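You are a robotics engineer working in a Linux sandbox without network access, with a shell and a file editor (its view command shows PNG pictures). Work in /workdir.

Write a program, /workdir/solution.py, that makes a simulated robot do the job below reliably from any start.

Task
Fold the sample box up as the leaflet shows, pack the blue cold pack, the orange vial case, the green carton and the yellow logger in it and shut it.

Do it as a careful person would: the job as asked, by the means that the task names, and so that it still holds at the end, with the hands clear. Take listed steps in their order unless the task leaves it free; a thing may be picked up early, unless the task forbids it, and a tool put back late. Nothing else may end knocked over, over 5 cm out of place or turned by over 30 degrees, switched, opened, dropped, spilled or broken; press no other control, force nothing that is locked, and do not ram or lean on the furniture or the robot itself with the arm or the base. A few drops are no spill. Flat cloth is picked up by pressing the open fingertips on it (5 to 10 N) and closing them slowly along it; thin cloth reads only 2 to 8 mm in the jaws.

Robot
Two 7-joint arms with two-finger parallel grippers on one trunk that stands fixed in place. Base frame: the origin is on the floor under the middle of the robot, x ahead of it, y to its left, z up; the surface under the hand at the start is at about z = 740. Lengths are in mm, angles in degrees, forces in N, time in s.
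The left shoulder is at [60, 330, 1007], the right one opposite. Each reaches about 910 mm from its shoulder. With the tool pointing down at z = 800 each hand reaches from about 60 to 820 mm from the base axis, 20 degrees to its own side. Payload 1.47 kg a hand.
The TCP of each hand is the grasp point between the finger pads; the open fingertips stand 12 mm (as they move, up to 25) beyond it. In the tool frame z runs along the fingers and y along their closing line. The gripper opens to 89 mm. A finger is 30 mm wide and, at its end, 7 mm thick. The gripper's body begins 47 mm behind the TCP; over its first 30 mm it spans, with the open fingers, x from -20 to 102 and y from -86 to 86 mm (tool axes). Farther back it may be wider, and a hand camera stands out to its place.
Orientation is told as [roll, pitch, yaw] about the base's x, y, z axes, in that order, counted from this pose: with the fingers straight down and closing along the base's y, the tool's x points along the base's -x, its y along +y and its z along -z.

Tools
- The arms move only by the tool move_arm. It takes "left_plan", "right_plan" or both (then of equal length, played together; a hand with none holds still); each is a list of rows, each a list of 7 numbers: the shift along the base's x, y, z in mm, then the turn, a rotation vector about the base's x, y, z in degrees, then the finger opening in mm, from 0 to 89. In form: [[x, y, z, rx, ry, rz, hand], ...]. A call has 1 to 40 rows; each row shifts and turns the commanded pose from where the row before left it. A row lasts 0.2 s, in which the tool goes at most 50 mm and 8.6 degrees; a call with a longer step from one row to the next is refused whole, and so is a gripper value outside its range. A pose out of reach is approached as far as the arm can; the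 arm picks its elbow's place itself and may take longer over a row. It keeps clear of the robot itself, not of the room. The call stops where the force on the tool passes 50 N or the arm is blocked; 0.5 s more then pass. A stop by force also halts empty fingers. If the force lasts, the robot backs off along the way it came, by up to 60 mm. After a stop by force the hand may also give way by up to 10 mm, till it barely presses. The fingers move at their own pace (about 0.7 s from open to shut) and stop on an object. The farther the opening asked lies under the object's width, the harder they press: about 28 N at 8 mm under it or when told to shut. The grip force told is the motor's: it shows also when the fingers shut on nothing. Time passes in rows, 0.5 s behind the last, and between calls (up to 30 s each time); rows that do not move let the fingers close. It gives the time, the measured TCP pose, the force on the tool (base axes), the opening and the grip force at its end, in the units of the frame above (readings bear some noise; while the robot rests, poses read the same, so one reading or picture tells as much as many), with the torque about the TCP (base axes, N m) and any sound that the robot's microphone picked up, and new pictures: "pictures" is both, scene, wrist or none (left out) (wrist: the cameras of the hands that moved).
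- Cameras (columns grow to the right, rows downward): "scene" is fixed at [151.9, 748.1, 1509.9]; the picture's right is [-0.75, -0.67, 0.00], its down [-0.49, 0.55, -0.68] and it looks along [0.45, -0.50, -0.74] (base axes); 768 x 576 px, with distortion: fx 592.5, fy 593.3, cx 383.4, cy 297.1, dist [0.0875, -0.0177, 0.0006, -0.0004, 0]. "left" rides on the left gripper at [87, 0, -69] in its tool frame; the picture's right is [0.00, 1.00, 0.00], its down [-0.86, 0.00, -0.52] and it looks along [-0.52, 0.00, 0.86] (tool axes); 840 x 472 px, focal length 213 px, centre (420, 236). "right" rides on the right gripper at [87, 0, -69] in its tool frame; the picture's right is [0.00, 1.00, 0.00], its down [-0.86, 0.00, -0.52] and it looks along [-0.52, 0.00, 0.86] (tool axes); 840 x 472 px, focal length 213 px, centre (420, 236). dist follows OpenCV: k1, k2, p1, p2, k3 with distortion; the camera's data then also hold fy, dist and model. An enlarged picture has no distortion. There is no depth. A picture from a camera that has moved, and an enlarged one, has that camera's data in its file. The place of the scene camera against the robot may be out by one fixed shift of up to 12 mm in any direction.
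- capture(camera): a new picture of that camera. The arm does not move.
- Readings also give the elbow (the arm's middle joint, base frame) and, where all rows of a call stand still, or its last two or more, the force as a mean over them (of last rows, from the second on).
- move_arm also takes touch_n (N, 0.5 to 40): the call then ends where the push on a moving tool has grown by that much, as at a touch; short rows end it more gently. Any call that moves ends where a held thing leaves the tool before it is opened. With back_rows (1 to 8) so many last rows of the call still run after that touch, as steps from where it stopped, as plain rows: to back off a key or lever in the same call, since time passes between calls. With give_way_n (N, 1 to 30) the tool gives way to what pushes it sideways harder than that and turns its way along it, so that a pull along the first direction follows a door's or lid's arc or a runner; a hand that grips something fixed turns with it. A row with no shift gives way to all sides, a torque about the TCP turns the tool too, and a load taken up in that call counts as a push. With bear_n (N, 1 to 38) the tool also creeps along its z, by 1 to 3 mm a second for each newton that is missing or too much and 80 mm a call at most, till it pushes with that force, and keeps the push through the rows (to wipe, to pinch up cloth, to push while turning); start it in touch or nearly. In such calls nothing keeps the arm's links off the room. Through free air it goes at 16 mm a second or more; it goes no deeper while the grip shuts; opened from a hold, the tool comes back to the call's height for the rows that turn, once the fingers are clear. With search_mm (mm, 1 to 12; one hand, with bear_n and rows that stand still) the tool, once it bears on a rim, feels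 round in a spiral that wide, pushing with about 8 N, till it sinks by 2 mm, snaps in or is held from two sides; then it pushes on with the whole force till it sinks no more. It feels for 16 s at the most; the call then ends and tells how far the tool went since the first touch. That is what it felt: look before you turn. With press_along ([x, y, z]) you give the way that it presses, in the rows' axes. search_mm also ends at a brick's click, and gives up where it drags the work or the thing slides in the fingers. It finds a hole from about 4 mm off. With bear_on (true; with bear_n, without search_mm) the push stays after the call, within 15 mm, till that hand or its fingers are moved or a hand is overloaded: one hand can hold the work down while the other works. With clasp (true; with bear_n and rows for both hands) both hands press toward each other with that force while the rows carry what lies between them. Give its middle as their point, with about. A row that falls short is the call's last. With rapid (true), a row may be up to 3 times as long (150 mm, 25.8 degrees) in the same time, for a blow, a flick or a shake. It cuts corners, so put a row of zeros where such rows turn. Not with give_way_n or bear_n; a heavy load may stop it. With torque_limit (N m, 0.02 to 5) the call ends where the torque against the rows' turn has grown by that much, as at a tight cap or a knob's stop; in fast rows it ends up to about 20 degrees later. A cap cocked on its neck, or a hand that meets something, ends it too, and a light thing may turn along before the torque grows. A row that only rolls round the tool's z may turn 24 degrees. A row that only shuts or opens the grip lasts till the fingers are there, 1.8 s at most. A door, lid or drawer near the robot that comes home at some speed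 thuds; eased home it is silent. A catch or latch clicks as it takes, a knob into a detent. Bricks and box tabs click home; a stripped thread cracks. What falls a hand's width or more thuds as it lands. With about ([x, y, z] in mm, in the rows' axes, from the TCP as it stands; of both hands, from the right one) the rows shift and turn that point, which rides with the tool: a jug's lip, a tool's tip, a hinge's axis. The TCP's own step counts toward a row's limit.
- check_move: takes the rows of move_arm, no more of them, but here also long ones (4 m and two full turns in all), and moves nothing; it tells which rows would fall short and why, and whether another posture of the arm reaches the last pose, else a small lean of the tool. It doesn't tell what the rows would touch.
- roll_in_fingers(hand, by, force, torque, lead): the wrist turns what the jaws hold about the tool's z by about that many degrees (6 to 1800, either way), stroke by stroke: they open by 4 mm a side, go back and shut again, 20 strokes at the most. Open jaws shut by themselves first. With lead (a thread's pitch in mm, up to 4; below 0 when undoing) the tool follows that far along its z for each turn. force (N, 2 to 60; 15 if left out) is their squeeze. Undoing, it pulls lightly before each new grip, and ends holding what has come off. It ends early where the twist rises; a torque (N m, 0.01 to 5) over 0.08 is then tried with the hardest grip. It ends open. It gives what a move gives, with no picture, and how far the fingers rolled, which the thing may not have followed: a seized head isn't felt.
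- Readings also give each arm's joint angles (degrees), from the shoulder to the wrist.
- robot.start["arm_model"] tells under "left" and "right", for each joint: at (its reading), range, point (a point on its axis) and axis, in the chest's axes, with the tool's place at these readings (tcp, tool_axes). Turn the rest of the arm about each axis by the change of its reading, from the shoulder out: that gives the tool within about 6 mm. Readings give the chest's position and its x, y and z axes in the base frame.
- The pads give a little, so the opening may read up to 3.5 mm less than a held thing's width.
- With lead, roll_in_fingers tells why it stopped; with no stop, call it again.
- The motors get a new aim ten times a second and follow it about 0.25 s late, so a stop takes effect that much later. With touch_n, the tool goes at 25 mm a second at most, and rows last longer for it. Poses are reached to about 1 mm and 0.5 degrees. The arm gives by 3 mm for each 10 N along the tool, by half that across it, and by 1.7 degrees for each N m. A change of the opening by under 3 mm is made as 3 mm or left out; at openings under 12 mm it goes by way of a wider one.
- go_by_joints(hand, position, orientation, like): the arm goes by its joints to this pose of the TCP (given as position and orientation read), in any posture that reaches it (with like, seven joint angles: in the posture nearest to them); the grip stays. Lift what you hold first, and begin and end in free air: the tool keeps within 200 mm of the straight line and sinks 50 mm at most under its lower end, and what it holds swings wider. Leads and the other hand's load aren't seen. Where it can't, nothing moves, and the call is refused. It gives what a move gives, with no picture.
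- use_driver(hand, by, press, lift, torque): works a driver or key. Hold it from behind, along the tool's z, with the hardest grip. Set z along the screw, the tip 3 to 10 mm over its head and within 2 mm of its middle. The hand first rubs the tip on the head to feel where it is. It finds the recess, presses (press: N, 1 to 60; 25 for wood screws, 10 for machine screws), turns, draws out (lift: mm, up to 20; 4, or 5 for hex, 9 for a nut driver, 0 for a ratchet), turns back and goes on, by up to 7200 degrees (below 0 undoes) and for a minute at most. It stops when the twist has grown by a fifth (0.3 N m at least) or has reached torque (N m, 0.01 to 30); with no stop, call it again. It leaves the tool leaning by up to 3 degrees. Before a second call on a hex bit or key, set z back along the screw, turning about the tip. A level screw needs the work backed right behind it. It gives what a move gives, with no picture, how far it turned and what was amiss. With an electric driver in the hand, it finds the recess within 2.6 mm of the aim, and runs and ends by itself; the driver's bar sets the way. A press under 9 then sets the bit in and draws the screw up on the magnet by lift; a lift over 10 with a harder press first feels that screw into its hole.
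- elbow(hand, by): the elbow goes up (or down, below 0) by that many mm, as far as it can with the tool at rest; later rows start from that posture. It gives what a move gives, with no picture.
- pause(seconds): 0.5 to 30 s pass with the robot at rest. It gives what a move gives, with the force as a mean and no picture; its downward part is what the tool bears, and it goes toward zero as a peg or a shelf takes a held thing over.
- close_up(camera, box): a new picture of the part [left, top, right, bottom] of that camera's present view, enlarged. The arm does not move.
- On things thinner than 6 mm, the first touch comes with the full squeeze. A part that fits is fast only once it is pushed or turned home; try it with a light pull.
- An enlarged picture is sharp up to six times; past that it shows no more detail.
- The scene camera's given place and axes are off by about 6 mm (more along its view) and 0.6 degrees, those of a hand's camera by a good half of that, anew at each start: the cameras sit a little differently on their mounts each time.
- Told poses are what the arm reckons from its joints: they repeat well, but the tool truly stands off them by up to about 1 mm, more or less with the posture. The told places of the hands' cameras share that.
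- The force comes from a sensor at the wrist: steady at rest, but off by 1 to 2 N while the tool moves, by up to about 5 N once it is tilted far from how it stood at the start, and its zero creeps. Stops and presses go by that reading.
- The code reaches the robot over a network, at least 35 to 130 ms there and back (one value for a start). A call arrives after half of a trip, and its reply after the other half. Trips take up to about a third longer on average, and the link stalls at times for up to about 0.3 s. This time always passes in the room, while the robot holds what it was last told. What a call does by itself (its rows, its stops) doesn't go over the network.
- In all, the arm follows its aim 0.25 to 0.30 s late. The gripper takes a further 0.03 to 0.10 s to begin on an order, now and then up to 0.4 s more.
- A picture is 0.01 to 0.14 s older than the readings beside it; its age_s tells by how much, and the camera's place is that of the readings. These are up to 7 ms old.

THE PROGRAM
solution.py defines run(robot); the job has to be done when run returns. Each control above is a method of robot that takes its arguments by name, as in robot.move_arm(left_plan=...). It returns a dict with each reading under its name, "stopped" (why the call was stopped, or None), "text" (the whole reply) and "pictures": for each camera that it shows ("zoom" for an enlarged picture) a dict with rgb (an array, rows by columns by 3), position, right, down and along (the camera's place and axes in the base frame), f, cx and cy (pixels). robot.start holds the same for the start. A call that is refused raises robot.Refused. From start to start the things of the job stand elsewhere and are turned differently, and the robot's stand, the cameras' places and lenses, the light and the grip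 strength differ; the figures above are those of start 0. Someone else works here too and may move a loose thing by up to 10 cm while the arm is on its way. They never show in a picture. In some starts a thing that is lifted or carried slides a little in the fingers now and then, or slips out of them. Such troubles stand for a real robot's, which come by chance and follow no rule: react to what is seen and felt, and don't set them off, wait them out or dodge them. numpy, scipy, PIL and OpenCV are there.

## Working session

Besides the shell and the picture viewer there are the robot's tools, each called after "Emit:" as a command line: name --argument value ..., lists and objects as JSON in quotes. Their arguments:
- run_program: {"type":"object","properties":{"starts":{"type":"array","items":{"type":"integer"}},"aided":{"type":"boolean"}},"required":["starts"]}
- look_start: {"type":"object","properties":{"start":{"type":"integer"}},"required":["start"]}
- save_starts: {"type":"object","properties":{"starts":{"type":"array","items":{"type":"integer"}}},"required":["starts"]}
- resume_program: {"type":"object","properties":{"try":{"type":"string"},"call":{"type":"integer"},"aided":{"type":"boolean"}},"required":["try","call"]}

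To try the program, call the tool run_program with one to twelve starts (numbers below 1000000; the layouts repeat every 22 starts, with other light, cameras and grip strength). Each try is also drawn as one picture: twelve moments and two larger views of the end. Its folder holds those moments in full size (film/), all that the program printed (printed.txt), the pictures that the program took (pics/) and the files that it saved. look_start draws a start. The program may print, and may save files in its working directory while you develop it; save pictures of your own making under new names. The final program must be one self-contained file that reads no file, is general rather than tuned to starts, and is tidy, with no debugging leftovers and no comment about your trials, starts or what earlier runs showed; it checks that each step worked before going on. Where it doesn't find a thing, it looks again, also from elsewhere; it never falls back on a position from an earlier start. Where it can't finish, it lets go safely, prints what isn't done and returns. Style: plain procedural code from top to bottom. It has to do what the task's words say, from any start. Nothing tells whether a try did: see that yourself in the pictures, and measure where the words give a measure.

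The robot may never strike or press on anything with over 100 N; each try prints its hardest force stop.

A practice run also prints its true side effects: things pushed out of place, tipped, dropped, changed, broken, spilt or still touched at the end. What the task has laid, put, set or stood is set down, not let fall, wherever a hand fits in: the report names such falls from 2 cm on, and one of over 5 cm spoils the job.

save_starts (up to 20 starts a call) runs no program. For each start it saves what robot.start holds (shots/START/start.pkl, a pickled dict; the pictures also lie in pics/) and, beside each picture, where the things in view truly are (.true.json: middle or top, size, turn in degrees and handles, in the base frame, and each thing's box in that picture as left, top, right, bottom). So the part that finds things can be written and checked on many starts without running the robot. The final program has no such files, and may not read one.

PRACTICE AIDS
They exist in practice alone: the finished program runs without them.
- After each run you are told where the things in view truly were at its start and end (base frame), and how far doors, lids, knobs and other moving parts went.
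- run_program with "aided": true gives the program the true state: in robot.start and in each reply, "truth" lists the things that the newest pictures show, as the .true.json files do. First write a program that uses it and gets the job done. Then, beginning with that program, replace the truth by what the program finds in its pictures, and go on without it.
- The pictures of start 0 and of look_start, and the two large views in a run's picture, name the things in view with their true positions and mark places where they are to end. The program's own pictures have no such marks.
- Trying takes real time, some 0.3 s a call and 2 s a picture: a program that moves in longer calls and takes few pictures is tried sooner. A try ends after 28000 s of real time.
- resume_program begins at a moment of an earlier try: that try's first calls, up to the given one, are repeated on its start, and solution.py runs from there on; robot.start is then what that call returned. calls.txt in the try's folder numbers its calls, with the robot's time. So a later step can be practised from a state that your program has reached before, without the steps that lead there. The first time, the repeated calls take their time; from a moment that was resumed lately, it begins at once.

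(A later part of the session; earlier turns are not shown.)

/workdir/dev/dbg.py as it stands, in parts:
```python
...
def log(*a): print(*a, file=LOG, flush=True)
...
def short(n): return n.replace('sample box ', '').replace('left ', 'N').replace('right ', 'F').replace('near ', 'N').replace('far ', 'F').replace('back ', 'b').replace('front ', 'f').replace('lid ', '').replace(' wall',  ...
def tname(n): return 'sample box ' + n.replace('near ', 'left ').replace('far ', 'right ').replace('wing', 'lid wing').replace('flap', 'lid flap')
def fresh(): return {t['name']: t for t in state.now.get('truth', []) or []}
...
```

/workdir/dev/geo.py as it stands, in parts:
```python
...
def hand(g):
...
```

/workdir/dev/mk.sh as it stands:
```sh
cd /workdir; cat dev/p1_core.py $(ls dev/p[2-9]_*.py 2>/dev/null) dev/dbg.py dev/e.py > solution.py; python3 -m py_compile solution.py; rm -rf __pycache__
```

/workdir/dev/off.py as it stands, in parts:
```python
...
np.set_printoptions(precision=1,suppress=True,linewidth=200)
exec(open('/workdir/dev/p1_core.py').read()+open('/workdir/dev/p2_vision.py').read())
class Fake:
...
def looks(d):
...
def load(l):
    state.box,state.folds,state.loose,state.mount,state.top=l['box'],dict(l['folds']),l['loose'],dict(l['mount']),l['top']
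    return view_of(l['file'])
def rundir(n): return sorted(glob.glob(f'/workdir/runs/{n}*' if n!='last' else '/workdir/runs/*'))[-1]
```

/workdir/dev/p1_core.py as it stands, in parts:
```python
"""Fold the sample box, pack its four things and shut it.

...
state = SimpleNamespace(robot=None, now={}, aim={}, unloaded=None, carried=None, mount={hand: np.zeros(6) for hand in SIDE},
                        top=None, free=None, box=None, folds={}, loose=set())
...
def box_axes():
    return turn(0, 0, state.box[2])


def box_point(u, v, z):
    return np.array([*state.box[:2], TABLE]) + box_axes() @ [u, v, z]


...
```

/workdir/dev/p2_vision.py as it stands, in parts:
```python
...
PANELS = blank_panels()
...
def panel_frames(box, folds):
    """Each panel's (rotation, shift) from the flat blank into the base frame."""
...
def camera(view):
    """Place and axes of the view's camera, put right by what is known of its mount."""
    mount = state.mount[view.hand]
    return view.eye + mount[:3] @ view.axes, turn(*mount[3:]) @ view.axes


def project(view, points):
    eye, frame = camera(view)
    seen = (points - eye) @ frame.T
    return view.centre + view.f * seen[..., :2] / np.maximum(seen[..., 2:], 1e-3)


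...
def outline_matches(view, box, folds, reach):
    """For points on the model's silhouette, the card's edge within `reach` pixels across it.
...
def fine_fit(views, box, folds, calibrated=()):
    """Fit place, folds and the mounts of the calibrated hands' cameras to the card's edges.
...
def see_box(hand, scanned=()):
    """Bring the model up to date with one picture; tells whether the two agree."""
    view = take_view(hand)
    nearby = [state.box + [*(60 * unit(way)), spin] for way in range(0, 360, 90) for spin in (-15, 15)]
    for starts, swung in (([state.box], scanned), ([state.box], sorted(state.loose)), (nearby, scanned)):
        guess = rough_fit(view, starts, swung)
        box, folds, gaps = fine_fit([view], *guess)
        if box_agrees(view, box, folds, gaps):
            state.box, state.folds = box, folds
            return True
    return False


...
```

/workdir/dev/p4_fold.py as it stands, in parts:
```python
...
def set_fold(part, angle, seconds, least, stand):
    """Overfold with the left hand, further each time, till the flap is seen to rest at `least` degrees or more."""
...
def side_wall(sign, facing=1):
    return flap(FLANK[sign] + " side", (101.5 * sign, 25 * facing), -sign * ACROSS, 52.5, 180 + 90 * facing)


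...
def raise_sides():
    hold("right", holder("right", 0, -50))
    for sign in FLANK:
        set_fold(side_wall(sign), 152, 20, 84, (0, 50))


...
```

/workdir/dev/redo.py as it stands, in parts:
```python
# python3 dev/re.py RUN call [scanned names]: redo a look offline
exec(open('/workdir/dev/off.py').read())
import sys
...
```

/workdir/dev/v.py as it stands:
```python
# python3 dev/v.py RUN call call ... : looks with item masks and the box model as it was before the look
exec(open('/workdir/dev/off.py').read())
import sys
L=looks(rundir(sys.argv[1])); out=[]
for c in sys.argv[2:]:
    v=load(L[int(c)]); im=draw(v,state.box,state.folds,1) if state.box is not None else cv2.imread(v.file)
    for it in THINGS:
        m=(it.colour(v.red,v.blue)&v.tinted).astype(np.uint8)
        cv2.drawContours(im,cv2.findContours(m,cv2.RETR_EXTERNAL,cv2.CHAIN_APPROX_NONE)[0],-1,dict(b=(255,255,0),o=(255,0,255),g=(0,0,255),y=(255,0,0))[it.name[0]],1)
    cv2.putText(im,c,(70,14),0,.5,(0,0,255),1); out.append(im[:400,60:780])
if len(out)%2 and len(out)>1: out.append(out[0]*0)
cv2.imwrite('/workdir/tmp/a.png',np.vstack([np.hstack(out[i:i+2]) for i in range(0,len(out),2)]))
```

View /workdir/tmp/a.png

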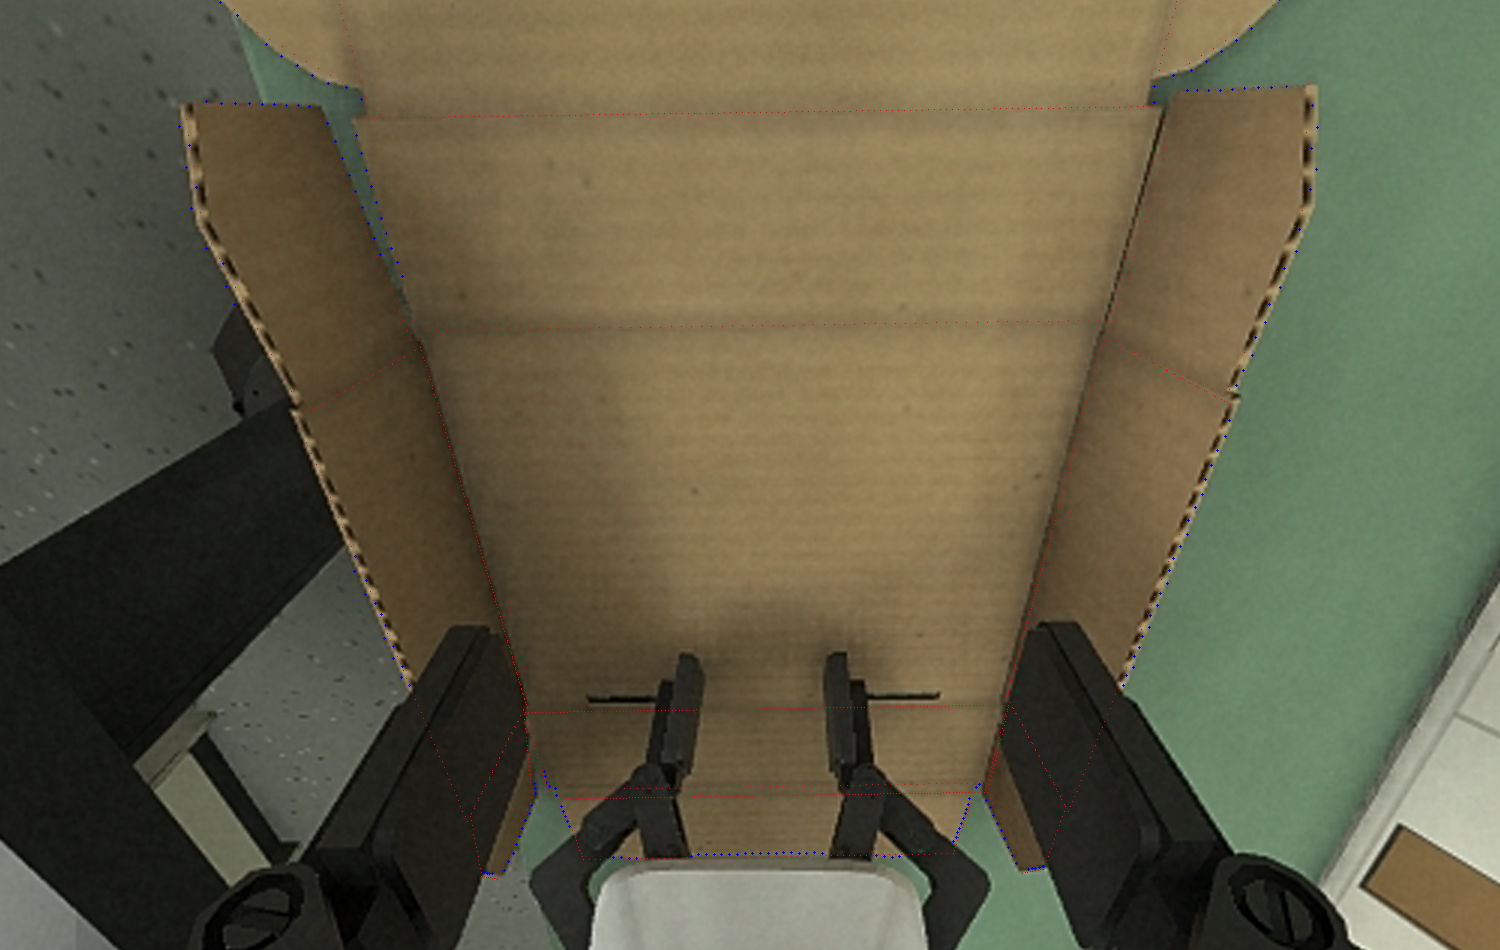

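```bash
cd /workdir && grep -l dist shots/*/pics/*left.json shots/*/pics/*right.json | wc -l; cat > tmp/t.py <<'E'
exec(open('/workdir/dev/off.py').read())
def tn(n): return 'sample box ' + n.replace('near ', 'left ').replace('far ', 'right ').replace('wing', 'lid wing').replace('flap', 'lid flap')
for run,cs in (('037',(60,63,73,76,82)),('043',(90,95,101,108))):
  L=looks(rundir(run)); known={}
  for c in cs:
    l=L[c]; v=load(l); T=l['truth']; known.update(T)
    folds=dict(state.folds); folds.update({n:known[tn(n)]['now'] for n in PANELS if tn(n) in known and n!='base'})
    keep=state.loose; state.loose=set()
    b,f,g=fine_fit([v],state.box,folds)
    fr=panel_frames(b,f); s=''
    for name,(pts,edge,nor) in outline_matches(v,b,f,6).items():
        r=-np.sum((project(v,pts@fr[name][0].T+fr[name][1])-edge)*nor,axis=1)
        if 'side' in name or 'ear' in name:
            top=abs(pts[:,0])>151
            if top.sum()>2: s+=f" {name[0]}{name.split()[1][0]}top{np.median(r[top]):.1f}({top.sum()})"
        elif len(r)>8: s+=f" {name.replace(' ','')[:5]}{np.median(r):.1f}"
    e=(camera(v)[0]-box_point(0,0,0))@box_axes()
    print(c,v.hand[0],e.round(),b,s)
  print(state.mount)
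print(known['sample box right side'],known['sample box left side'])
E
python3 tmp/t.py
```

```text
0
60 l [ -2. 136. 190.] [548.1 236.6   0.2]  inner-1.0 backw-1.2 nstop-1.9(13) nbtop-1.3(4) fstop-0.4(38) farwi0.3 fbtop-0.4(10)
63 l [116. 109. 173.] [548.4 236.1   0.3]  inner-0.2 backw-3.5 nstop-3.7(7) nftop-3.5(9) nbtop-5.4(3) fstop-0.2(38) farwi2.4 fftop-0.2(10) fbtop0.1(10)
73 l [ -3. 134. 189.] [547.4 236.9   0.9]  inner-1.1 backw-1.2 nstop-2.1(13) nbtop-0.0(4) fstop-2.2(23) farwi-0.0 fbtop-3.0(10)
76 l [146. 219. 154.] [547.8 236.7   0.8]  base0.3 inner-1.1 backw0.2 farwi-0.1
82 l [-154.  219.  153.] [545.8 238.    1.1]  base0.2 inner-0.1 backw-0.5 fstop-0.7(38) farwi0.9 fftop-0.9(10)
{'left': array([-3.2,  0.2,  1.4,  0.3, -0.5, -0.5]), 'right': array([-2.5, -1.3,  0.4, -0.1, -0. ,  0.1])}
90 l [ -3. 160. 178.] [542.1 230.4   0.3]  inner-0.8 backw-1.2 nstop-2.7(36) nftop-1.9(10) fstop-0.6(38) farwi0.2 fftop-0.3(10)
95 r [-146. -247.  153.] [548.  231.    0.4]  base0.4 front1.6 inner-0.2 lid0.2 fstop-1.2(38) fbtop-1.0(10)
101 r [  87. -153.  174.] [549.  230.6   0.4]  front-0.4 inner-0.2 nstop-1.8(24) nbtop-1.3(10) fstop-0.0(32)
108 r [  89. -157.  173.] [549.8 229.9   0.6]  front0.0 inner0.4 nstop-1.5(23) nbtop-0.6(10) fstop-0.0(32)
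{'left': array([-3.2,  0.2,  1.4,  0.3, -0.5, -0.5]), 'right': array([-2.5, -1.3,  0.4, -0.1, -0. ,  0.1])}
{'name': 'sample box right side', 'centre': [654.0, 231.0, 768.0], 'moves': 'turns', 'axis': [0.0, -1.0, 0.0], 'pivot': [651.0, 231.0, 741.0], 'now': 82.9, 'shut_open': [90.0, 0.0]} {'name': 'sample box left side', 'centre': [445.0, 230.0, 768.0], 'moves': 'turns', 'axis': [0.0, 1.0, 0.0], 'pivot': [448.0, 230.0, 741.0], 'now': 84.5, 'shut_open': [90.0, 0.0]}
```

```bash
cd /workdir && grep -h "side done\| over " runs/02[0-5]*/log.txt | cut -c1-200 | head -20; grep -h "push_up\|look" runs/03[56]*/log.txt | cut -c1-170 | tail -22; sed -n 36,46p dev/old_steps.py
```

```text
#14 t39 over l tip[-70.3  23.7  28.2] F[-3.1  0.8  6.6] g30 Lbear=-5 Lfear=-5 Lside=137 box(579,100,0 y13 t0) 
#17 t63 side done l tip[-102.6   24.2   98. ] F[ 0.   0.1 -0.2] g30 Lbear=-1 Lfear=-1 Lside=82 box(579,100,0 y13 t0) 
#39 t103 over l tip[73.7 24.5 30. ] F[1.6 0.7 5.9] g31 Lbear=-1 Lfear=-1 Lside=82 Rbear=-2 Rfear=-2 Rside=135 box(510,181,0 y0 t0) 
#42 t127 side done l tip[101.1  24.5  99. ] F[-0.2 -0.1 -0.3] g30 Lbear=-1 Lfear=-1 Lside=82 Rbear=-1 Rfear=-1 Rside=81 box(510,182,0 y0 t0) 
#81 t212 over r tip[  1.5 -99.4   9.5] F[-1.1 -3.2  7.5] g30 inner=18 Lbear=92 Lfear=108 Rbear=92 Rfear=108 Rside=81 wall top=156 box(507,176,0 y0 t0) 
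#35 t227 over r tip[ -1.2 -79.7  96.3] F[ 0.  -1.5 -0.1] g30 bwall=1 fwall=86 inner=6 Lbear=92 Lfear=90 Lside=82 Rbear=92 Rfear=90 Rside=81 wall top=9 box(510,176,2 y0 t1) 
#14 t41 over l tip[-66.2  23.4  23.6] F[-6.   3.9 14. ] g31 Lbear=-28 Lfear=-28 Lside=147 box(578,100,0 y13 t0) 
#17 t55 side done l tip[-89.4  24.4 102.3] F[-0.   0.4  0. ] g30 Lbear=-25 Lfear=-25 Lside=90 box(578,100,0 y13 t0) 
#39 t95 over l tip[72.1 24.  25. ] F[ 4.1  0.5 11.9] g30 Lbear=-25 Lfear=-25 Lside=90 Rbear=-17 Rfear=-17 Rside=143 box(512,182,0 y1 t0) 
#42 t109 side done l tip[ 87.5  21.8 101.4] F[-0.1 -0.3 -0.1] g30 Lbear=-25 Lfear=-25 Lside=90 Rbear=-13 Rfear=-13 Rside=87 box(512,182,0 y1 t0) 
#88 t202 over r tip[ -0.3 -80.3  97. ] F[-0.7 -1.7  0.1] g30 fwall=86 inner=6 Lbear=92 Lfear=92 Lside=87 Rbear=91 Rfear=91 Rside=86 wall top=8 box(510,175,0 y0 t0) 
  look#34 r ok n247/254 a[0 2] err[ 2.3 -0.3  0.2] 
  look#40 l ok n228/239 a[5 0] err[-1.5  0.3  0.2] 
#46 t101 push_up NS l tip[-88.4  24.2  41. ] F[-4.1 -0.3  1.5] g31 NS84
  look#28 r ok n253/257 a[4 6] err[ 2.2 -0.3  0.2] 
  look#34 l ok n228/240 a[0 0] err[-1.1 -0.4  0.2] 
#40 t90 push_up NS l tip[-88.4  24.4  39.9] F[-3.9  0.2  1.2] g31 NS84
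  look#49 l ok n209/222 a[0 0] err[-1.4  0.5  0.1] NS52/51
  look#51 r ok n261/266 a[3 0] err[ 1.9 -0.5  0.1] NS50/51
#56 t121 push_up NS l tip[-51.5  25.   23. ] F[-10.7   3.6  17.5] g32 NbE-32 NfE-33 NS149
  look#60 l ok n122/143 a[858   0] err[-1.4  0.7  0.3] NS25/93
#62 t145 push_up NS l tip[-53.6  24.7  13.7] F[-16.3   3.2  31.2] g33 NbE-79 NfE-79 NS162
  look#66 l BAD n122/142 a[979  26] err[-0.6  0.1  0.3] NS31/97
  look#66 l BAD n122/142 a[979  26] err[-0.6  0.1  0.3] NS31/97
  look#68 l BAD n110/125 a[1045    0] err[-0.2  0.1  0.4] NS21/97
  look#68 l BAD n110/125 a[1045    0] err[-0.2  0.1  0.4] NS24/97
  look#70 l BAD n140/157 a[1847   89] err[-0.7 -0.1  0.4] NS5/97
  look#70 l BAD n140/157 a[1847   89] err[-0.7 -0.1  0.4] NS5/97
FAILED look_at_box:446 < set_fold:779 < raise_sides:839 the box does not look as it should by now
def flap_contact(part, angle):
    """Where the pad's edge stands (out, z) to hold the flap at that angle."""
    cos, sin = unit(angle)
    out, z = part.neck * unit(angle / 2)
    below = np.interp(angle, [45, 90], [10, 14])
    if angle <= 90:
        return out + part.length * cos + 1.5 * sin - 1.5, max(1.0, z + part.length * sin - below)
    radius = part.length - below
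    return out + radius * cos + 1.5 * sin, z + 1.5 + radius * sin - 1.5 * cos
```

```bash
cd /workdir && python3 - <<'E'
s=open('dev/p4_fold.py').read()
s=s.replace("set_fold(side_wall(sign), 152, 20, 84, (0, 50))","set_fold(side_wall(sign), 163, 10, 87, (0, 50))")
open('dev/p4_fold.py','w').write(s)
s=open('dev/p2_vision.py').read()
s=s.replace("            state.box, state.folds = box, folds\n","            state.box = box\n            state.folds.update({name: folds[name] for name in swung})\n")
open('dev/p2_vision.py','w').write(s)
E
cat > dev/logs.sh <<'E'
# sh dev/logs.sh RUN [pattern to keep]: condensed logs of all starts of a run
for d in /workdir/runs/$1*; do echo "--- $(basename $d)"; grep -v "held thing left\|FAR" $d/log.txt | grep -E "${2:-.}" | sed -e 's/  */ /g' -e 's/(the readings.*//' -e 's/; the commanded.*//' | cut -c1-170; grep -v '^truly' $d/printed.txt | tail -n 3 | cut -c1-200; done
E
sh dev/mk.sh
```

```text
(no output)
```

Emit:
run_program --starts '[2,0,9]' --aided true

```text
start 2: the program ran to its end; ended at 349 s after 164 calls; force stops 0; side effects: none; picture: runs/045_start2/film.png
truly, at the start (base frame, mm): sample box middle [575.0, 99.0, 741.0], turned 14.0 degrees; blue cold pack middle [610.0, -240.0, 750.0], turned -127.0 degrees; sample box inside top [575.0, 101.0, 743.0], turned 14.0 degrees; orange vial case middle [466.0, -117.0, 751.0], turned 153.0 degrees; green carton middle [722.0, -162.0, 751.0], turned -172.0 degrees; yellow logger middle [777.0, -251.0, 749.0], turned -8.0 degrees; sample box left back ear middle [425.0, 173.0, 741.0], turned to 0.0 degrees (shut 90.0, open 0.0); sample box left side middle [451.0, 69.0, 741.0], turned to 0.0 degrees (shut 90.0, open 0.0); sample box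 back wall middle [550.0, 204.0, 741.0], turned to -0.0 degrees (shut 90.0, open 0.0); sample box left lid wing middle [410.0, 280.0, 741.0], turned to 0.0 degrees (shut 90.0, open 0.0); sample box lid middle [525.0, 304.0, 741.0], turned to -0.0 degrees (shut 90.0, open 0.0); sample box left front ear middle [477.0, -36.0, 741.0], turned to -0.0 degrees (shut 90.0, open 0.0); sample box front wall middle [601.0, -6.0, 741.0], turned to -0.0 degrees (shut 90.0, open 0.0); sample box wall top middle [609.0, -35.0, 741.0], turned to -0.0 degrees (shut 90.0, open 0.0); sample box right back ear middle [674.0, 234.0, 741.0], turned to 0.0 degrees (shut 90.0, open 0.0); sample box lid flap middle [501.0, 400.0, 741.0], turned to 0.0 degrees (shut 90.0, open 0.0)
truly, at the end (base frame, mm): sample box middle [550.0, 228.0, 742.0], turned 0.0 degrees; blue cold pack middle [610.0, -240.0, 750.0], turned -127.0 degrees; sample box inside top [550.0, 230.0, 743.0], turned 0.0 degrees; orange vial case middle [466.0, -117.0, 751.0], turned 153.0 degrees; green carton middle [722.0, -162.0, 751.0], turned -172.0 degrees; yellow logger middle [736.0, -259.0, 749.0], turned -14.0 degrees; sample box left lid wing middle [431.0, 442.0, 742.0], turned to 0.0 degrees (shut 90.0, open 0.0); sample box inner wall middle [550.0, 137.0, 804.0], turned to 37.7 degrees (shut 90.0, open 0.0); sample box lid flap middle [548.0, 538.0, 742.0], turned to 0.0 degrees (shut 90.0, open 0.0); sample box lid middle [548.0, 439.0, 741.0], turned to 0.0 degrees (shut 90.0, open 0.0); sample box wall top middle [550.0, 115.0, 786.0], turned to 56.5 degrees (shut 90.0, open 0.0); sample box left front ear middle [478.0, 151.0, 768.0], turned to 92.7 degrees (shut 90.0, open 0.0); sample box right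 front ear middle [624.0, 151.0, 770.0], turned to 91.4 degrees (shut 90.0, open 0.0); sample box left back ear middle [477.0, 305.0, 768.0], turned to 91.0 degrees (shut 90.0, open 0.0); sample box front wall middle [550.0, 130.0, 762.0], turned to 51.6 degrees (shut 90.0, open 0.0); sample box left side middle [448.0, 228.0, 768.0], turned to 90.2 degrees (shut 90.0, open 0.0)
truly, parts that move: sample box left back ear turns from 90 (shut) to 0 (open) degrees: 0 at the start, -61.2 to 158.6 on the way, 91 at the end; sample box left side turns from 90 (shut) to 0 (open) degrees: 0 at the start, 0 to 155.5 on the way, 90.2 at the end; sample box back wall turns from 90 (shut) to 0 (open) degrees: -0 at the start, -0 to 0.2 on the way, -0 at the end; sample box left lid wing turns from 90 (shut) to 0 (open) degrees: 0 at the start, 0 to 0 on the way, 0 at the end; sample box lid turns from 90 (shut) to 0 (open) degrees: -0 at the start, -0 to -0 on the way, 0 at the end; sample box left front ear turns from 90 (shut) to 0 (open) degrees: -0 at the start, -61.2 to 159.7 on the way, 92.7 at the end; sample box front wall turns from 90 (shut) to 0 (open) degrees: -0 at the start, -0 to 90.6 on the way, 51.6 at the end; sample box wall top turns from 90 (shut) to 0 (open) degrees: -0 at the start, -1.4 to 98.4 on the way, 56.5 at the end
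Stopped: the box does not look as it should by now. Not done: fold the front wall over; fold the lid's wings and flap; raise the back wall; pack the things; shut the lid.

start 0: the program ran to its end; ended at 405 s after 187 calls; force stops 0; side effects: none; picture: runs/045_start0/film.png
truly, at the start (base frame, mm): sample box middle [603.0, 249.0, 741.0], turned 14.0 degrees; blue cold pack middle [544.0, -255.0, 750.0], turned 129.0 degrees; sample box inside top [603.0, 251.0, 743.0], turned 14.0 degrees; orange vial case middle [453.0, -21.0, 751.0], turned 39.0 degrees; green carton middle [608.0, -47.0, 751.0], turned -112.0 degrees; yellow logger middle [711.0, 16.0, 749.0], turned 68.0 degrees; sample box left side middle [479.0, 218.0, 741.0], turned to 0.0 degrees (shut 90.0, open 0.0); sample box left back ear middle [453.0, 322.0, 741.0], turned to 0.0 degrees (shut 90.0, open 0.0); sample box left front ear middle [506.0, 114.0, 741.0], turned to -0.0 degrees (shut 90.0, open 0.0); sample box back wall middle [577.0, 354.0, 741.0], turned to -0.0 degrees (shut 90.0, open 0.0); sample box front wall middle [630.0, 144.0, 741.0], turned to -0.0 degrees (shut 90.0, open 0.0); sample box left lid wing middle [437.0, 429.0, 741.0], turned to 0.0 degrees (shut 90.0, open 0.0); sample box wall top middle [637.0, 115.0, 741.0], turned to -0.0 degrees (shut 90.0, open 0.0); sample box inner wall middle [644.0, 87.0, 741.0], turned to -0.0 degrees (shut 90.0, open 0.0); sample box lid middle [552.0, 454.0, 741.0], turned to 0.0 degrees (shut 90.0, open 0.0); sample box right side middle [728.0, 280.0, 741.0], turned to 0.0 degrees (shut 90.0, open 0.0)
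truly, at the end (base frame, mm): sample box middle [553.0, 230.0, 742.0], turned 0.0 degrees; blue cold pack middle [544.0, -255.0, 750.0], turned 129.0 degrees; sample box inside top [553.0, 232.0, 743.0], turned 0.0 degrees; orange vial case middle [453.0, -64.0, 751.0], turned 39.0 degrees; green carton middle [608.0, -47.0, 751.0], turned -112.0 degrees; yellow logger middle [691.0, -81.0, 749.0], turned 72.0 degrees; sample box left lid wing middle [434.0, 444.0, 742.0], turned to 0.0 degrees (shut 90.0, open 0.0); sample box inner wall middle [554.0, 140.0, 805.0], turned to 37.3 degrees (shut 90.0, open 0.0); sample box lid flap middle [551.0, 540.0, 742.0], turned to 0.0 degrees (shut 90.0, open 0.0); sample box lid middle [552.0, 442.0, 741.0], turned to 0.0 degrees (shut 90.0, open 0.0); sample box wall top middle [554.0, 117.0, 787.0], turned to 56.3 degrees (shut 90.0, open 0.0); sample box left front ear middle [481.0, 153.0, 768.0], turned to 92.3 degrees (shut 90.0, open 0.0); sample box front wall middle [554.0, 132.0, 763.0], turned to 52.1 degrees (shut 90.0, open 0.0); sample box right front ear middle [626.0, 152.0, 768.0], turned to 89.6 degrees (shut 90.0, open 0.0); sample box left back ear middle [480.0, 307.0, 768.0], turned to 91.5 degrees (shut 90.0, open 0.0); sample box left side middle [452.0, 230.0, 768.0], turned to 90.0 degrees (shut 90.0, open 0.0)
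truly, parts that move: sample box left side turns from 90 (shut) to 0 (open) degrees: 0 at the start, 0 to 152.8 on the way, 90 at the end; sample box left back ear turns from 90 (shut) to 0 (open) degrees: 0 at the start, -52 to 157.8 on the way, 91.5 at the end; sample box left front ear turns from 90 (shut) to 0 (open) degrees: -0 at the start, -52.1 to 160.3 on the way, 92.3 at the end; sample box back wall turns from 90 (shut) to 0 (open) degrees: -0 at the start, -0 to -0 on the way, -0 at the end; sample box front wall turns from 90 (shut) to 0 (open) degrees: -0 at the start, -0 to 90.5 on the way, 52.1 at the end; sample box left lid wing turns from 90 (shut) to 0 (open) degrees: 0 at the start, 0 to 0 on the way, 0 at the end; sample box wall top turns from 90 (shut) to 0 (open) degrees: -0 at the start, -0.4 to 98.3 on the way, 56.3 at the end; sample box inner wall turns from 90 (shut) to 0 (open) degrees: -0 at the start, -0.1 to 73.6 on the way, 37.3 at the end
Stopped: the box does not look as it should by now. Not done: fold the front wall over; fold the lid's wings and flap; raise the back wall; pack the things; shut the lid.

start 9: the program ran to its end; ended at 76 s after 44 calls; force stops 0; side effects: none; picture: runs/045_start9/film.png
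truly, at the start (base frame, mm): sample box middle [533.0, 197.0, 741.0], turned 3.0 degrees; blue cold pack middle [535.0, -140.0, 750.0], turned 177.0 degrees; sample box inside top [533.0, 199.0, 743.0], turned 3.0 degrees; orange vial case middle [677.0, -252.0, 751.0], turned -3.0 degrees; green carton middle [734.0, -71.0, 751.0], turned 94.0 degrees; yellow logger middle [482.0, -61.0, 749.0], turned -122.0 degrees; sample box left side middle [405.0, 190.0, 741.0], turned to 0.0 degrees (shut 90.0, open 0.0); sample box left front ear middle [411.0, 83.0, 741.0], turned to -0.0 degrees (shut 90.0, open 0.0); sample box left back ear middle [399.0, 297.0, 741.0], turned to 0.0 degrees (shut 90.0, open 0.0); sample box front wall middle [539.0, 89.0, 741.0], turned to -0.0 degrees (shut 90.0, open 0.0); sample box wall top middle [541.0, 59.0, 741.0], turned to -0.0 degrees (shut 90.0, open 0.0); sample box back wall middle [527.0, 305.0, 741.0], turned to -0.0 degrees (shut 90.0, open 0.0); sample box inner wall middle [542.0, 30.0, 741.0], turned to -0.0 degrees (shut 90.0, open 0.0); sample box left lid wing middle [404.0, 405.0, 741.0], turned to 0.0 degrees (shut 90.0, open 0.0); sample box right side middle [661.0, 204.0, 741.0], turned to 0.0 degrees (shut 90.0, open 0.0); sample box right front ear middle [667.0, 97.0, 741.0], turned to -0.0 degrees (shut 90.0, open 0.0)
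truly, at the end (base frame, mm): sample box middle [533.0, 197.0, 741.0], turned 3.0 degrees; blue cold pack middle [535.0, -140.0, 750.0], turned 177.0 degrees; sample box inside top [533.0, 199.0, 743.0], turned 3.0 degrees; orange vial case middle [677.0, -252.0, 751.0], turned -3.0 degrees; green carton middle [734.0, -71.0, 751.0], turned 94.0 degrees; yellow logger middle [482.0, -61.0, 749.0], turned -122.0 degrees; sample box inner wall middle [542.0, 30.0, 741.0], turned to -0.0 degrees (shut 90.0, open 0.0); sample box lid flap middle [516.0, 506.0, 741.0], turned to 0.0 degrees (shut 90.0, open 0.0); sample box wall top middle [541.0, 59.0, 741.0], turned to -0.0 degrees (shut 90.0, open 0.0); sample box left lid wing middle [404.0, 405.0, 741.0], turned to 0.0 degrees (shut 90.0, open 0.0); sample box front wall middle [539.0, 89.0, 741.0], turned to -0.0 degrees (shut 90.0, open 0.0); sample box lid middle [521.0, 408.0, 741.0], turned to 0.0 degrees (shut 90.0, open 0.0); sample box right front ear middle [667.0, 97.0, 741.0], turned to -0.0 degrees (shut 90.0, open 0.0); sample box left front ear middle [411.0, 83.0, 741.0], turned to -0.0 degrees (shut 90.0, open 0.0); sample box right lid wing middle [639.0, 418.0, 741.0], turned to 0.0 degrees (shut 90.0, open 0.0); sample box left back ear middle [399.0, 297.0, 741.0], turned to 0.0 degrees (shut 90.0, open 0.0)
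truly, parts that move: sample box left side turns from 90 (shut) to 0 (open) degrees: 0 at the start, 0 to 0 on the way, 0 at the end; sample box left front ear turns from 90 (shut) to 0 (open) degrees: -0 at the start, -0 to -0 on the way, -0 at the end; sample box left back ear turns from 90 (shut) to 0 (open) degrees: 0 at the start, 0 to 0 on the way, 0 at the end; sample box front wall turns from 90 (shut) to 0 (open) degrees: -0 at the start, -0 to -0 on the way, -0 at the end; sample box wall top turns from 90 (shut) to 0 (open) degrees: -0 at the start, -0 to -0 on the way, -0 at the end; sample box back wall turns from 90 (shut) to 0 (open) degrees: -0 at the start, -0 to -0 on the way, -0 at the end; sample box inner wall turns from 90 (shut) to 0 (open) degrees: -0 at the start, -0 to -0 on the way, -0 at the end; sample box left lid wing turns from 90 (shut) to 0 (open) degrees: 0 at the start, 0 to 0 on the way, 0 at the end
Stopped: the green carton could not be gripped. Not done: make room; bring the box within reach; raise the sides; fold the ears in; fold the front wall over; fold the lid's wings and flap; raise the back wall; pack the things; shut the lid.
```

```bash
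cd /workdir; sh dev/logs.sh 045 | grep -v "ok n"; grep "look" runs/045_start2/log.txt | sed -n 5,9p | cut -c1-150;  grep "look" runs/045_start0/log.txt | sed -n 5,9p | cut -c1-150
```

```text
--- 045_start0
 sight#16 g floor0 None 
#16 t38 == 0 find the box and the things (21s) box[603. 248.9 14. ] 
 sight#18 o floor0 [452.9 -20.1 38.9] err[-0.1 0.9 -0.1] z0 tilt0
#21 t48 take orange vial case r tip[-211. -225. 5.1] F[-0.6 -0.2 0. ] g40 
#26 t56 set_down orange vial case r tip[-222.1 -266.7 87.7] F[-0.1 0. 0.2] g47 
 sight#28 y floor0 [710.4 17.1 -22.7] err[-0.6 1.1 -0.7] z0 tilt0
#31 t64 take yellow logger r tip[ 49. -252.3 5.2] F[-0.3 -0. 0.3] g34 
#36 t73 set_down yellow logger r tip[ 7.1 -341.2 84.9] F[-1. -0.3 -1. ] g41 
#36 t73 == 1 make room (21s) box[603. 248.9 14. ] 
#41 t83 hold r tip[ 3.9 -48.8 10.5] F[-8.7 -6.2 29.2] g53 
 STOP 50 stopped in row 4 (right hand): the arm was blocked
#66 t127 pry NS l tip[-119.7 24.9 35.3] F[-0. -0.5 0.1] g89 NS20
#67 t131 push_up NS l tip[-87.5 24.5 40.4] F[-3.6 0.2 1.5] g30 NS80
#76 t144 == 2 bring the box within reach (74s) box[546.3 233.9 0.1] NS50
#81 t153 hold r tip[ 2.8 -48.4 9.9] F[-7.8 -9.6 31.8] g53 NS50
#83 t162 push_up NS l tip[-50.3 24.9 23.9] F[-7.5 1.1 15.8] g32 NbE-28 NfE-28 NS147
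#95 t193 pry FS l tip[123.6 24.7 34.7] F[-0.1 -0.2 -0.3] g89 NbE-27 NfE-27 NS91 FS16
#96 t199 push_up FS l tip[57.6 25.4 26. ] F[ 3.6 0.7 11.4] g31 NbE-27 NfE-27 NS91 FbE-12 FfE-13 FS141
#102 t223 push_up FS l tip[56.3 25.2 23.7] F[ 4.6 0.7 13.3] g31 NbE-27 NfE-27 NS91 FbE-26 FfE-26 FS146
#106 t242 == 3 raise the sides (92s) box[549.6 237.3 0.3] NbE-27 NfE-27 NS91 FbE-20 FfE-20 FS89
#126 t286 hold l tip[ 2. 57. 5.6] F[-12.9 -1.6 35.2] g33 NbE92 NfE-27 NS88 FbE91 FfE-20 FS89
#138 t315 == 4 fold the ears in (71s) box[549.2 234. 0.5] inner1 NbE92 NfE92 NS88 FbE91 FfE90 FS89 top1
#146 t330 pry f r tip[ -0.2 -144.9 76.4] F[-0.4 -0.5 0.4] g89 f8 NbE92 NfE92 NS88 FbE91 FfE90 FS89
#147 t334 push_up f r tip[ -0.4 -64.7 100.2] F[-1. -1.9 0.6] g30 f86 inner6 NbE92 NfE92 NS88 FbE91 FfE90 FS89 top6
#162 t367 roll_inner_wall f r tip[ 0.3 -77.5 70. ] F[-0.5 -0.7 0.6] g30 f60 inner41 NbE92 NfE89 NS90 FbE91 FfE89 FS90 top63
 look#178 r BAD n225/247 a[ 0 5160] err[-1.2 -0.9 -0.1] 
 look#178 r BAD n225/247 a[ 0 5160] err[-1.2 -0.9 -0.1] 
 look#178 r BAD n225/247 a[ 0 5160] err[-1.2 -0.9 -0.1] 
 look#180 r BAD n245/274 a[ 0 4592] err[-0.7 0.9 -0.1] 
 look#180 r BAD n245/274 a[ 0 4592] err[-0.7 0.9 -0.1] 
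 look#180 r BAD n245/274 a[ 0 4592] err[-0.7 0.9 -0.1] 
 look#182 r BAD n271/289 a[ 0 4368] err[-1. 1.1 -0.1] 
 look#182 r BAD n271/289 a[ 0 4368] err[-1. 1.1 -0.1] 
 look#182 r BAD n271/289 a[ 0 4368] err[-1. 1.1 -0.1] 
FAILED look_at_box:459 < close_front:930 the box does not look as it should by now
Stopped: the box does not look as it should by now. Not done: fold the front wall over; fold the lid's wings and flap; raise the back wall; pack the things; shut the lid.
--- 045_start2
#16 t38 == 0 find the box and the things (21s) box[575. 99.4 14. ] 
 sight#18 y floor0 [ 777. -251.8 82.3] err[ 0. -0.8 0.3] z0 tilt0
#21 t50 take yellow logger r tip[ 110.5 -387.2 4.5] F[ 0.2 -0.1 2. ] g34 
#26 t58 set_down yellow logger r tip[ 68.9 -385.9 87. ] F[-0.1 -0.4 0.2] g41 
#26 t58 == 1 make room (12s) box[575. 99.4 14. ] 
#31 t69 hold r tip[ 3.8 -49.6 9.1] F[-12.5 -5.1 33.1] g54 
#39 t86 pry NS l tip[-122.9 24.1 35.4] F[0. 0.4 0.2] g89 NS14
#40 t91 push_up NS l tip[-88.1 23.2 40.7] F[-4.3 -0.2 1.9] g31 NS85
#49 t104 == 2 bring the box within reach (45s) box[544.1 233.4 0.2] NS50
#54 t113 hold r tip[ 4.2 -47.5 9.5] F[-7.5 -8.3 30.6] g52 NS50
#56 t122 push_up NS l tip[-51.8 25.4 23.5] F[-10.3 2.5 16.9] g32 NbE-32 NfE-32 NS149
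#68 t151 pry FS l tip[124.5 24.8 35.1] F[-0.2 -0.1 -0.3] g89 NbE-33 NfE-33 NS92 FS18
#69 t158 push_up FS l tip[57.5 25. 25.9] F[ 3.5 0.3 11.6] g31 NbE-33 NfE-33 NS92 FbE-15 FfE-15 FS142
#73 t172 == 3 raise the sides (66s) box[547.5 236.9 0.5] NbE-33 NfE-33 NS92 FbE-11 FfE-11 FS86
 look#76 l BAD n148/193 a[ 0 3006] err[0.5 0.3 0.2] FbE-9/-11 FfE-11/-11 FS85/86 NbE-23 NfE-19/-33 NS105/92
 look#76 l BAD n148/192 a[ 0 2834] err[0.5 0.2 0.1] FbE-9/-11 FfE1/-11 FS85/86 NbE-23 NfE-23/-33 NS105/92
 look#76 l BAD n148/193 a[ 0 3006] err[0.5 0.3 0.2] FbE-9/-11 FfE-11/-11 FS85/86 NbE-23 NfE-19/-33 NS105/92
#95 t216 hold l tip[ 2.7 56.9 5.4] F[-12.5 -0.2 34.9] g32 NbE91 NfE-33 NS88 FbE91 FfE-11 FS86
#107 t245 == 4 fold the ears in (71s) box[547.8 230.2 0.3] NbE91 NfE93 NS88 FbE91 FfE91 FS87
#123 t275 pry f r tip[ -0. -143.3 76.2] F[-0.3 -0.3 0.5] g89 f11 NbE91 NfE93 NS88 FbE91 FfE91 FS87
#124 t279 push_up f r tip[ 0.2 -65.5 99. ] F[-0.2 -1.1 -0.1] g30 f86 inner6 NbE91 NfE93 NS88 FbE91 FfE91 FS87 top7
#139 t313 roll_inner_wall f r tip[ -0.5 -77.6 69.1] F[ 0.2 -0. 0.6] g30 f60 inner41 NbE91 NfE90 NS90 FbE91 FfE89 FS87 top63
 look#155 r BAD n224/247 a[ 0 5494] err[3.2 0.6 0.6] 
 look#155 r BAD n224/247 a[ 0 5494] err[3.2 0.6 0.6] 
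 look#155 r BAD n225/247 a[ 0 5494] err[3.2 0.6 0.6] 
 look#157 r BAD n242/270 a[ 0 4932] err[3.3 1.4 0.6] 
 look#157 r BAD n242/270 a[ 0 4932] err[3.3 1.4 0.6] 
 look#157 r BAD n242/270 a[ 0 4932] err[3.3 1.4 0.6] 
 look#159 r BAD n248/277 a[ 0 4608] err[3. 2. 0.7] 
 look#159 r BAD n248/277 a[ 0 4608] err[3. 2. 0.7] 
 look#159 r BAD n244/277 a[ 0 4601] err[3. 2. 0.7] 
FAILED look_at_box:459 < close_front:930 the box does not look as it should by now
Stopped: the box does not look as it should by now. Not done: fold the front wall over; fold the lid's wings and flap; raise the back wall; pack the things; shut the lid.
--- 045_start9
#16 t38 == 0 find the box and the things (21s) box[533.5 197.4 3.1] 
 sight#18 g floor0 None 
 sight#22 g floor0 None 
 sight#26 g floor0 None 
 sight#30 g floor0 None 
 sight#34 g floor0 None 
 sight#38 g floor0 None 
FAILED take:597 < put_aside:648 < clear_the_way:829 the green carton could not be gripped
Stopped: the green carton could not be gripped. Not done: make room; bring the box within reach; raise the sides; fold the ears in; fold the front wall over; fold the lid's wings and flap; raise the b
  look#60 l ok n171/209 a[0 0] err[-1.2  0.9  0.1] NbE-33/-33 NfE-20/-33 NS93/92
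  look#63 l ok n196/246 a[0 0] err[-0.5  0.3  0. ] NbE-29/-33 NfE-35/-33 NS97/92
  look#73 l ok n191/234 a[0 0] err[-0.5 -0.1  0.1] FbE-10/-11 FfE-11/-11 FS88/86 NbE-33/-33 NfE-20/-33 NS93/92
  look#76 l BAD n148/193 a[   0 3006] err[0.5 0.3 0.2] FbE-9/-11 FfE-11/-11 FS85/86 NbE-23 NfE-19/-33 NS105/92
  look#76 l BAD n148/192 a[   0 2834] err[0.5 0.2 0.1] FbE-9/-11 FfE1/-11 FS85/86 NbE-23 NfE-23/-33 NS105/92
  look#76 l ok n234/244 a[0 0] err[ 0.3 -0.1  0.1] NS50/50
  look#78 r ok n248/254 a[90  0] err[-0.5  1.3  0.1] NS50/50
  look#87 l ok n213/228 a[0 0] err[ 0.1 -0.2 -0.1] NbE-28/-27 NfE-20/-27 NS91/91
  look#90 l ok n243/265 a[0 0] err[ 0.5  0.2 -0.1] NbE-28/-27 NfE-29/-27 NS91/91
  look#100 l ok n225/238 a[0 0] err[ 0.7 -0.1 -0.2] FbE-9/-9 FfE-10/-9 FS86/85 NbE-28/-27 NfE-20/-27 NS91/91
```

```bash
cd /workdir && cut -c1-170 runs/025*/log.txt | tail -22; sed -n '/^def run(robot)/,$p' runs/025*/solution.py | tail -42; python3 - <<'E'
import pickle
for r in ('045_start2','045_start0','045_start9'):
    f=open(f'/workdir/runs/{r}/states.pkl','rb'); pickle.load(f); h=pickle.load(f); print(h['state']['top'][:,0].min())
E
grep -n "def work_places" -A9 solution.py
```

```text
left_joint angles: [4.2, 17.1, 5.0, 133.9, 21.3, 27.1, 80.0]
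left_elbow: [195.0, 315.1, 1272.0]
right_position: [509.8, 98.7, 820.3]
right_orientation: [-0.6, 0.2, 179.7]
right_ft_force: [-8.7, -5.7, 20.2]
right_mean force: [-6.44, -4.25, 15.51]
right_torque: [-0.23, 0.26, -0.01]
right_grip_width: 0.0
right_finger_force: 22.5
right_joint
#5 t249 pressed r tip[  0.4 -74.   55.3] F[-8.7 -5.8 20.2] g0 fwall=90 inner=92 Lbear=92 Lside=90 Rbear=91 Rfear=91 Rside=89 wall top=87 box(510,173,0 y0 t0) 
#7 t250 free  fwall=90 inner=91 Lbear=92 Lside=90 Rbear=91 Rfear=90 Rside=89 wall top=88 box(510,173,0 y0 t0) 
#9 t255 touch r tip[ 54.1 -75.7  55.7] F[0.1 0.2 0.7] g0 fwall=90 inner=91 Lbear=92 Lside=90 Rbear=91 Rfear=90 Rside=89 wall top=88 box(510,173,0 y0 t0) STOP stopped in r
#10 t256 press r tip[ 54.7 -73.8  55. ] F[-7.3 -5.6 20. ] g0 fwall=90 inner=90 Lbear=92 Lside=90 Rbear=91 Rfear=90 Rside=89 wall top=89 box(510,173,0 y0 t0) 

#11 t256 pressed r tip[ 54.7 -73.8  55. ] F[-7.3 -5.6 20. ] g0 fwall=90 inner=90 Lbear=92 Lside=90 Rbear=91 Rfear=90 Rside=89 wall top=89 box(510,173,0 y0 t0) 
#13 t257 free  fwall=90 inner=90 Lbear=92 Lside=90 Rbear=91 Rside=89 wall top=89 box(510,173,0 y0 t0) 
#15 t262 touch r tip[-55.  -75.4  55.6] F[-0.1 -0.   0.6] g0 fwall=90 inner=90 Lbear=92 Lside=90 Rbear=91 Rside=89 wall top=89 box(510,173,0 y0 t0) STOP stopped in row 13
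#16 t264 press r tip[-54.6 -74.1  55. ] F[-7.7 -7.7 21.1] g0 fwall=91 inner=90 Lbear=92 Lside=90 Rbear=91 Rside=89 wall top=89 box(510,173,0 y0 t0) 

#17 t264 pressed r tip[-54.6 -74.1  55. ] F[-7.7 -7.7 21.1] g0 fwall=91 inner=90 Lbear=92 Lside=90 Rbear=91 Rside=89 wall top=89 box(510,173,0 y0 t0) 
#19 t265 free  fwall=90 inner=90 Lbear=92 Lside=90 Rbear=91 Rside=89 wall top=89 box(510,173,0 y0 t0) 
def run(robot):
    begin(robot); look_at_box('right'); log(state.box); log(list(state.now.keys()))
    for u in (0, 55, -55):
        travel('right', box_pose((u, -76, 70), -180, 0), height=100)
        touch('right', (0, 0, -20), 3); show('touch', 'right')
        move('right', still=5, bear_n=20); show('press', 'right'); log(state.now['text'][:600] if u == 0 else '')
        snap('right'); show('pressed', 'right')
        rise('right', 110); snap('right'); show('free')
    zoom((0, -80, 30), 100)
420.0
372.0
372.0
816:def work_places():
817-    """The blank's way to where both hands reach all of it; one that lies the wrong way round is swung lid toward the robot."""
818-    edge = state.top[:, 0].min()
819-    x = np.clip(edge + 85, 525, 550)
820-    y = np.interp(x, [525, 550], [232, 212])
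821-    swing = [(max(500, edge + 60), y, yaw) for yaw in (state.box[2], 0) if state.box[2] > 60]
822-    return [np.array(place, float) for place in (*swing, (x, y, 0))]
823-
824-
825-def clear_the_way():
```

```bash
cd /workdir && python3 dev/v.py 045_start9 18 20
```

```text
(no output)
```

View /workdir/tmp/a.png

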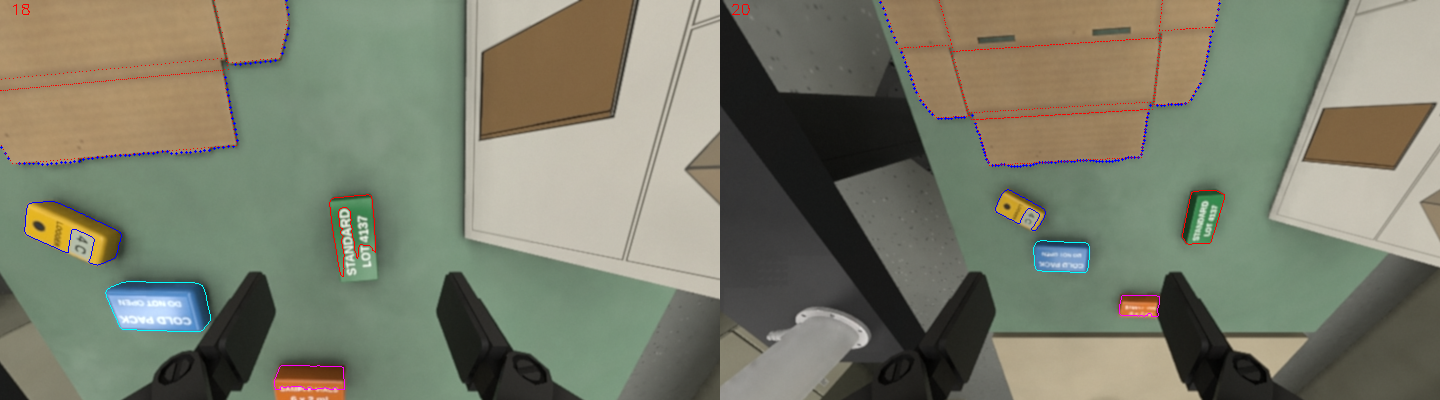

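```bash
cd /workdir && head -12 runs/025*/log.txt | cut -c1-190; head -3 runs/025*/calls.txt; wc -l runs/02[2-5]*/calls.txt; tail -12 runs/024*/log.txt | cut -c1-190; sed -n '/^def run(robot)/,$p' runs/024*/solution.py | tail -22; sed -n 164,170p dev/old_steps.py
```

```text
[510.  173.   -0.4]
['stopped', 'text', 't', 'left_position', 'left_orientation', 'left_ft_force', 'left_still pressing with', 'left_torque', 'left_grip_width', 'left_finger_force', 'left_joint angles', 'left_e
    SOUND 3 heard: click, click
#3 t247 touch r tip[  0.1 -75.2  56.8] F[-0.   0.4  0.4] g0 fwall=90 inner=99 Lbear=92 Lside=90 Rbear=91 Rfear=90 Rside=89 wall top=81 box(510,173,0 y0 t0) STOP stopped in row 13 (right hand
#4 t249 press r tip[  0.4 -74.   55.3] F[-8.7 -5.8 20.2] g0 fwall=90 inner=92 Lbear=92 Lside=90 Rbear=91 Rfear=91 Rside=89 wall top=87 box(510,173,0 y0 t0) 
t: 248.6
left_position: [507.2, 235.5, 768.8]
left_orientation: [1.9, -11.4, -90.5]
left_ft_force: [0.1, 2.2, 34.0]
left_mean force: [0.12, 2.23, 33.86]
left_still pressing with: 34
left_torque: [0.39, -0.07, -0.07]
1 5.6 s go_by_joints
2 11.3 s go_by_joints
3 14.3 s move_arm
 112 runs/022_start2/calls.txt
 111 runs/023_start2/calls.txt
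 117 runs/024_start2/calls.txt
 138 runs/025_start2/calls.txt
 478 total
   grip 4.1
#4 t233 roll r tip[  0.5 -84.   12. ] F[2.4 1.7 0.1] g24 fwall=89 inner=65 Lbear=92 Lfear=90 Lside=90 Rbear=91 Rfear=90 Rside=90 wall top=96 box(510,174,0 y0 t0) 
   grip 14.6
#5 t234 roll r tip[  0.6 -83.9  13.5] F[2.2 1.6 0.1] g21 bwall=1 fwall=89 inner=81 Lbear=92 Lfear=90 Lside=90 Rbear=91 Rfear=90 Rside=90 wall top=84 box(510,174,1 y0 t1) 
   grip 22.9
#6 t236 roll r tip[ -0.3 -84.4  12.7] F[1.6 1.8 1.7] g10 fwall=90 inner=109 Lbear=92 Lfear=90 Lside=90 Rbear=91 Rfear=90 Rside=88 wall top=71 box(510,173,0 y0 t0) 
   grip 22.6
#7 t238 roll r tip[ -0.3 -84.2  12.6] F[1.4 0.4 2.5] g9 fwall=90 inner=109 Lbear=92 Lfear=90 Lside=90 Rbear=91 Rfear=90 Rside=88 wall top=71 box(510,173,0 y0 t0) 
   grip 22.2
#8 t239 roll r tip[ -0.3 -84.4  11.9] F[ 4.7  5.2 -1.2] g13 fwall=90 inner=108 Lbear=92 Lfear=90 Lside=90 Rbear=91 Rfear=90 Rside=88 wall top=70 box(510,173,0 y0 t0) 
   grip 27.7
#13 t242 rolled  fwall=90 inner=103 Lbear=92 Lfear=90 Lside=90 Rbear=91 Rfear=90 Rside=89 wall top=76 box(510,173,0 y0 t0) 
def run(robot):
    begin(robot); look_at_box('right'); state.box=np.array([510,174.2,0])
    part = flap("front wall", (0, -81.5), ALONG, 109.5, -180)
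    for z, opening, tilt in ((18, 29, 0), (12, 26, 0), (12, 20, 0), (12, 14, 0), (12, 0, 0), (14, 0, 0), (14, 0, 8)):
        move("right", flap_pose(part, 1.0 if opening else -3.5, z, opening, tilt), step=4, still=3)
        show('roll', 'right', -ALONG); log('   grip', state.now['right_finger_force'])
    zoom((0, -80, 30), 100)
    grip('right', 40); rise('right', 120); look_at_box('right'); show('rolled'); zoom()
    for z, opening, tilt in ((36, 45, 25), (33, 41, 12), (31, 36, 0), (23, 30, 0), (22, 22, 0), (22, 14, 0), (22, 0, 0)):
        move("right", flap_pose(part, 1.0 if opening else -3.5, z, opening, tilt), loaded=True, step=4)
        show('roll', 'right', -ALONG)
    zoom((0, -80, 30), 100)
```

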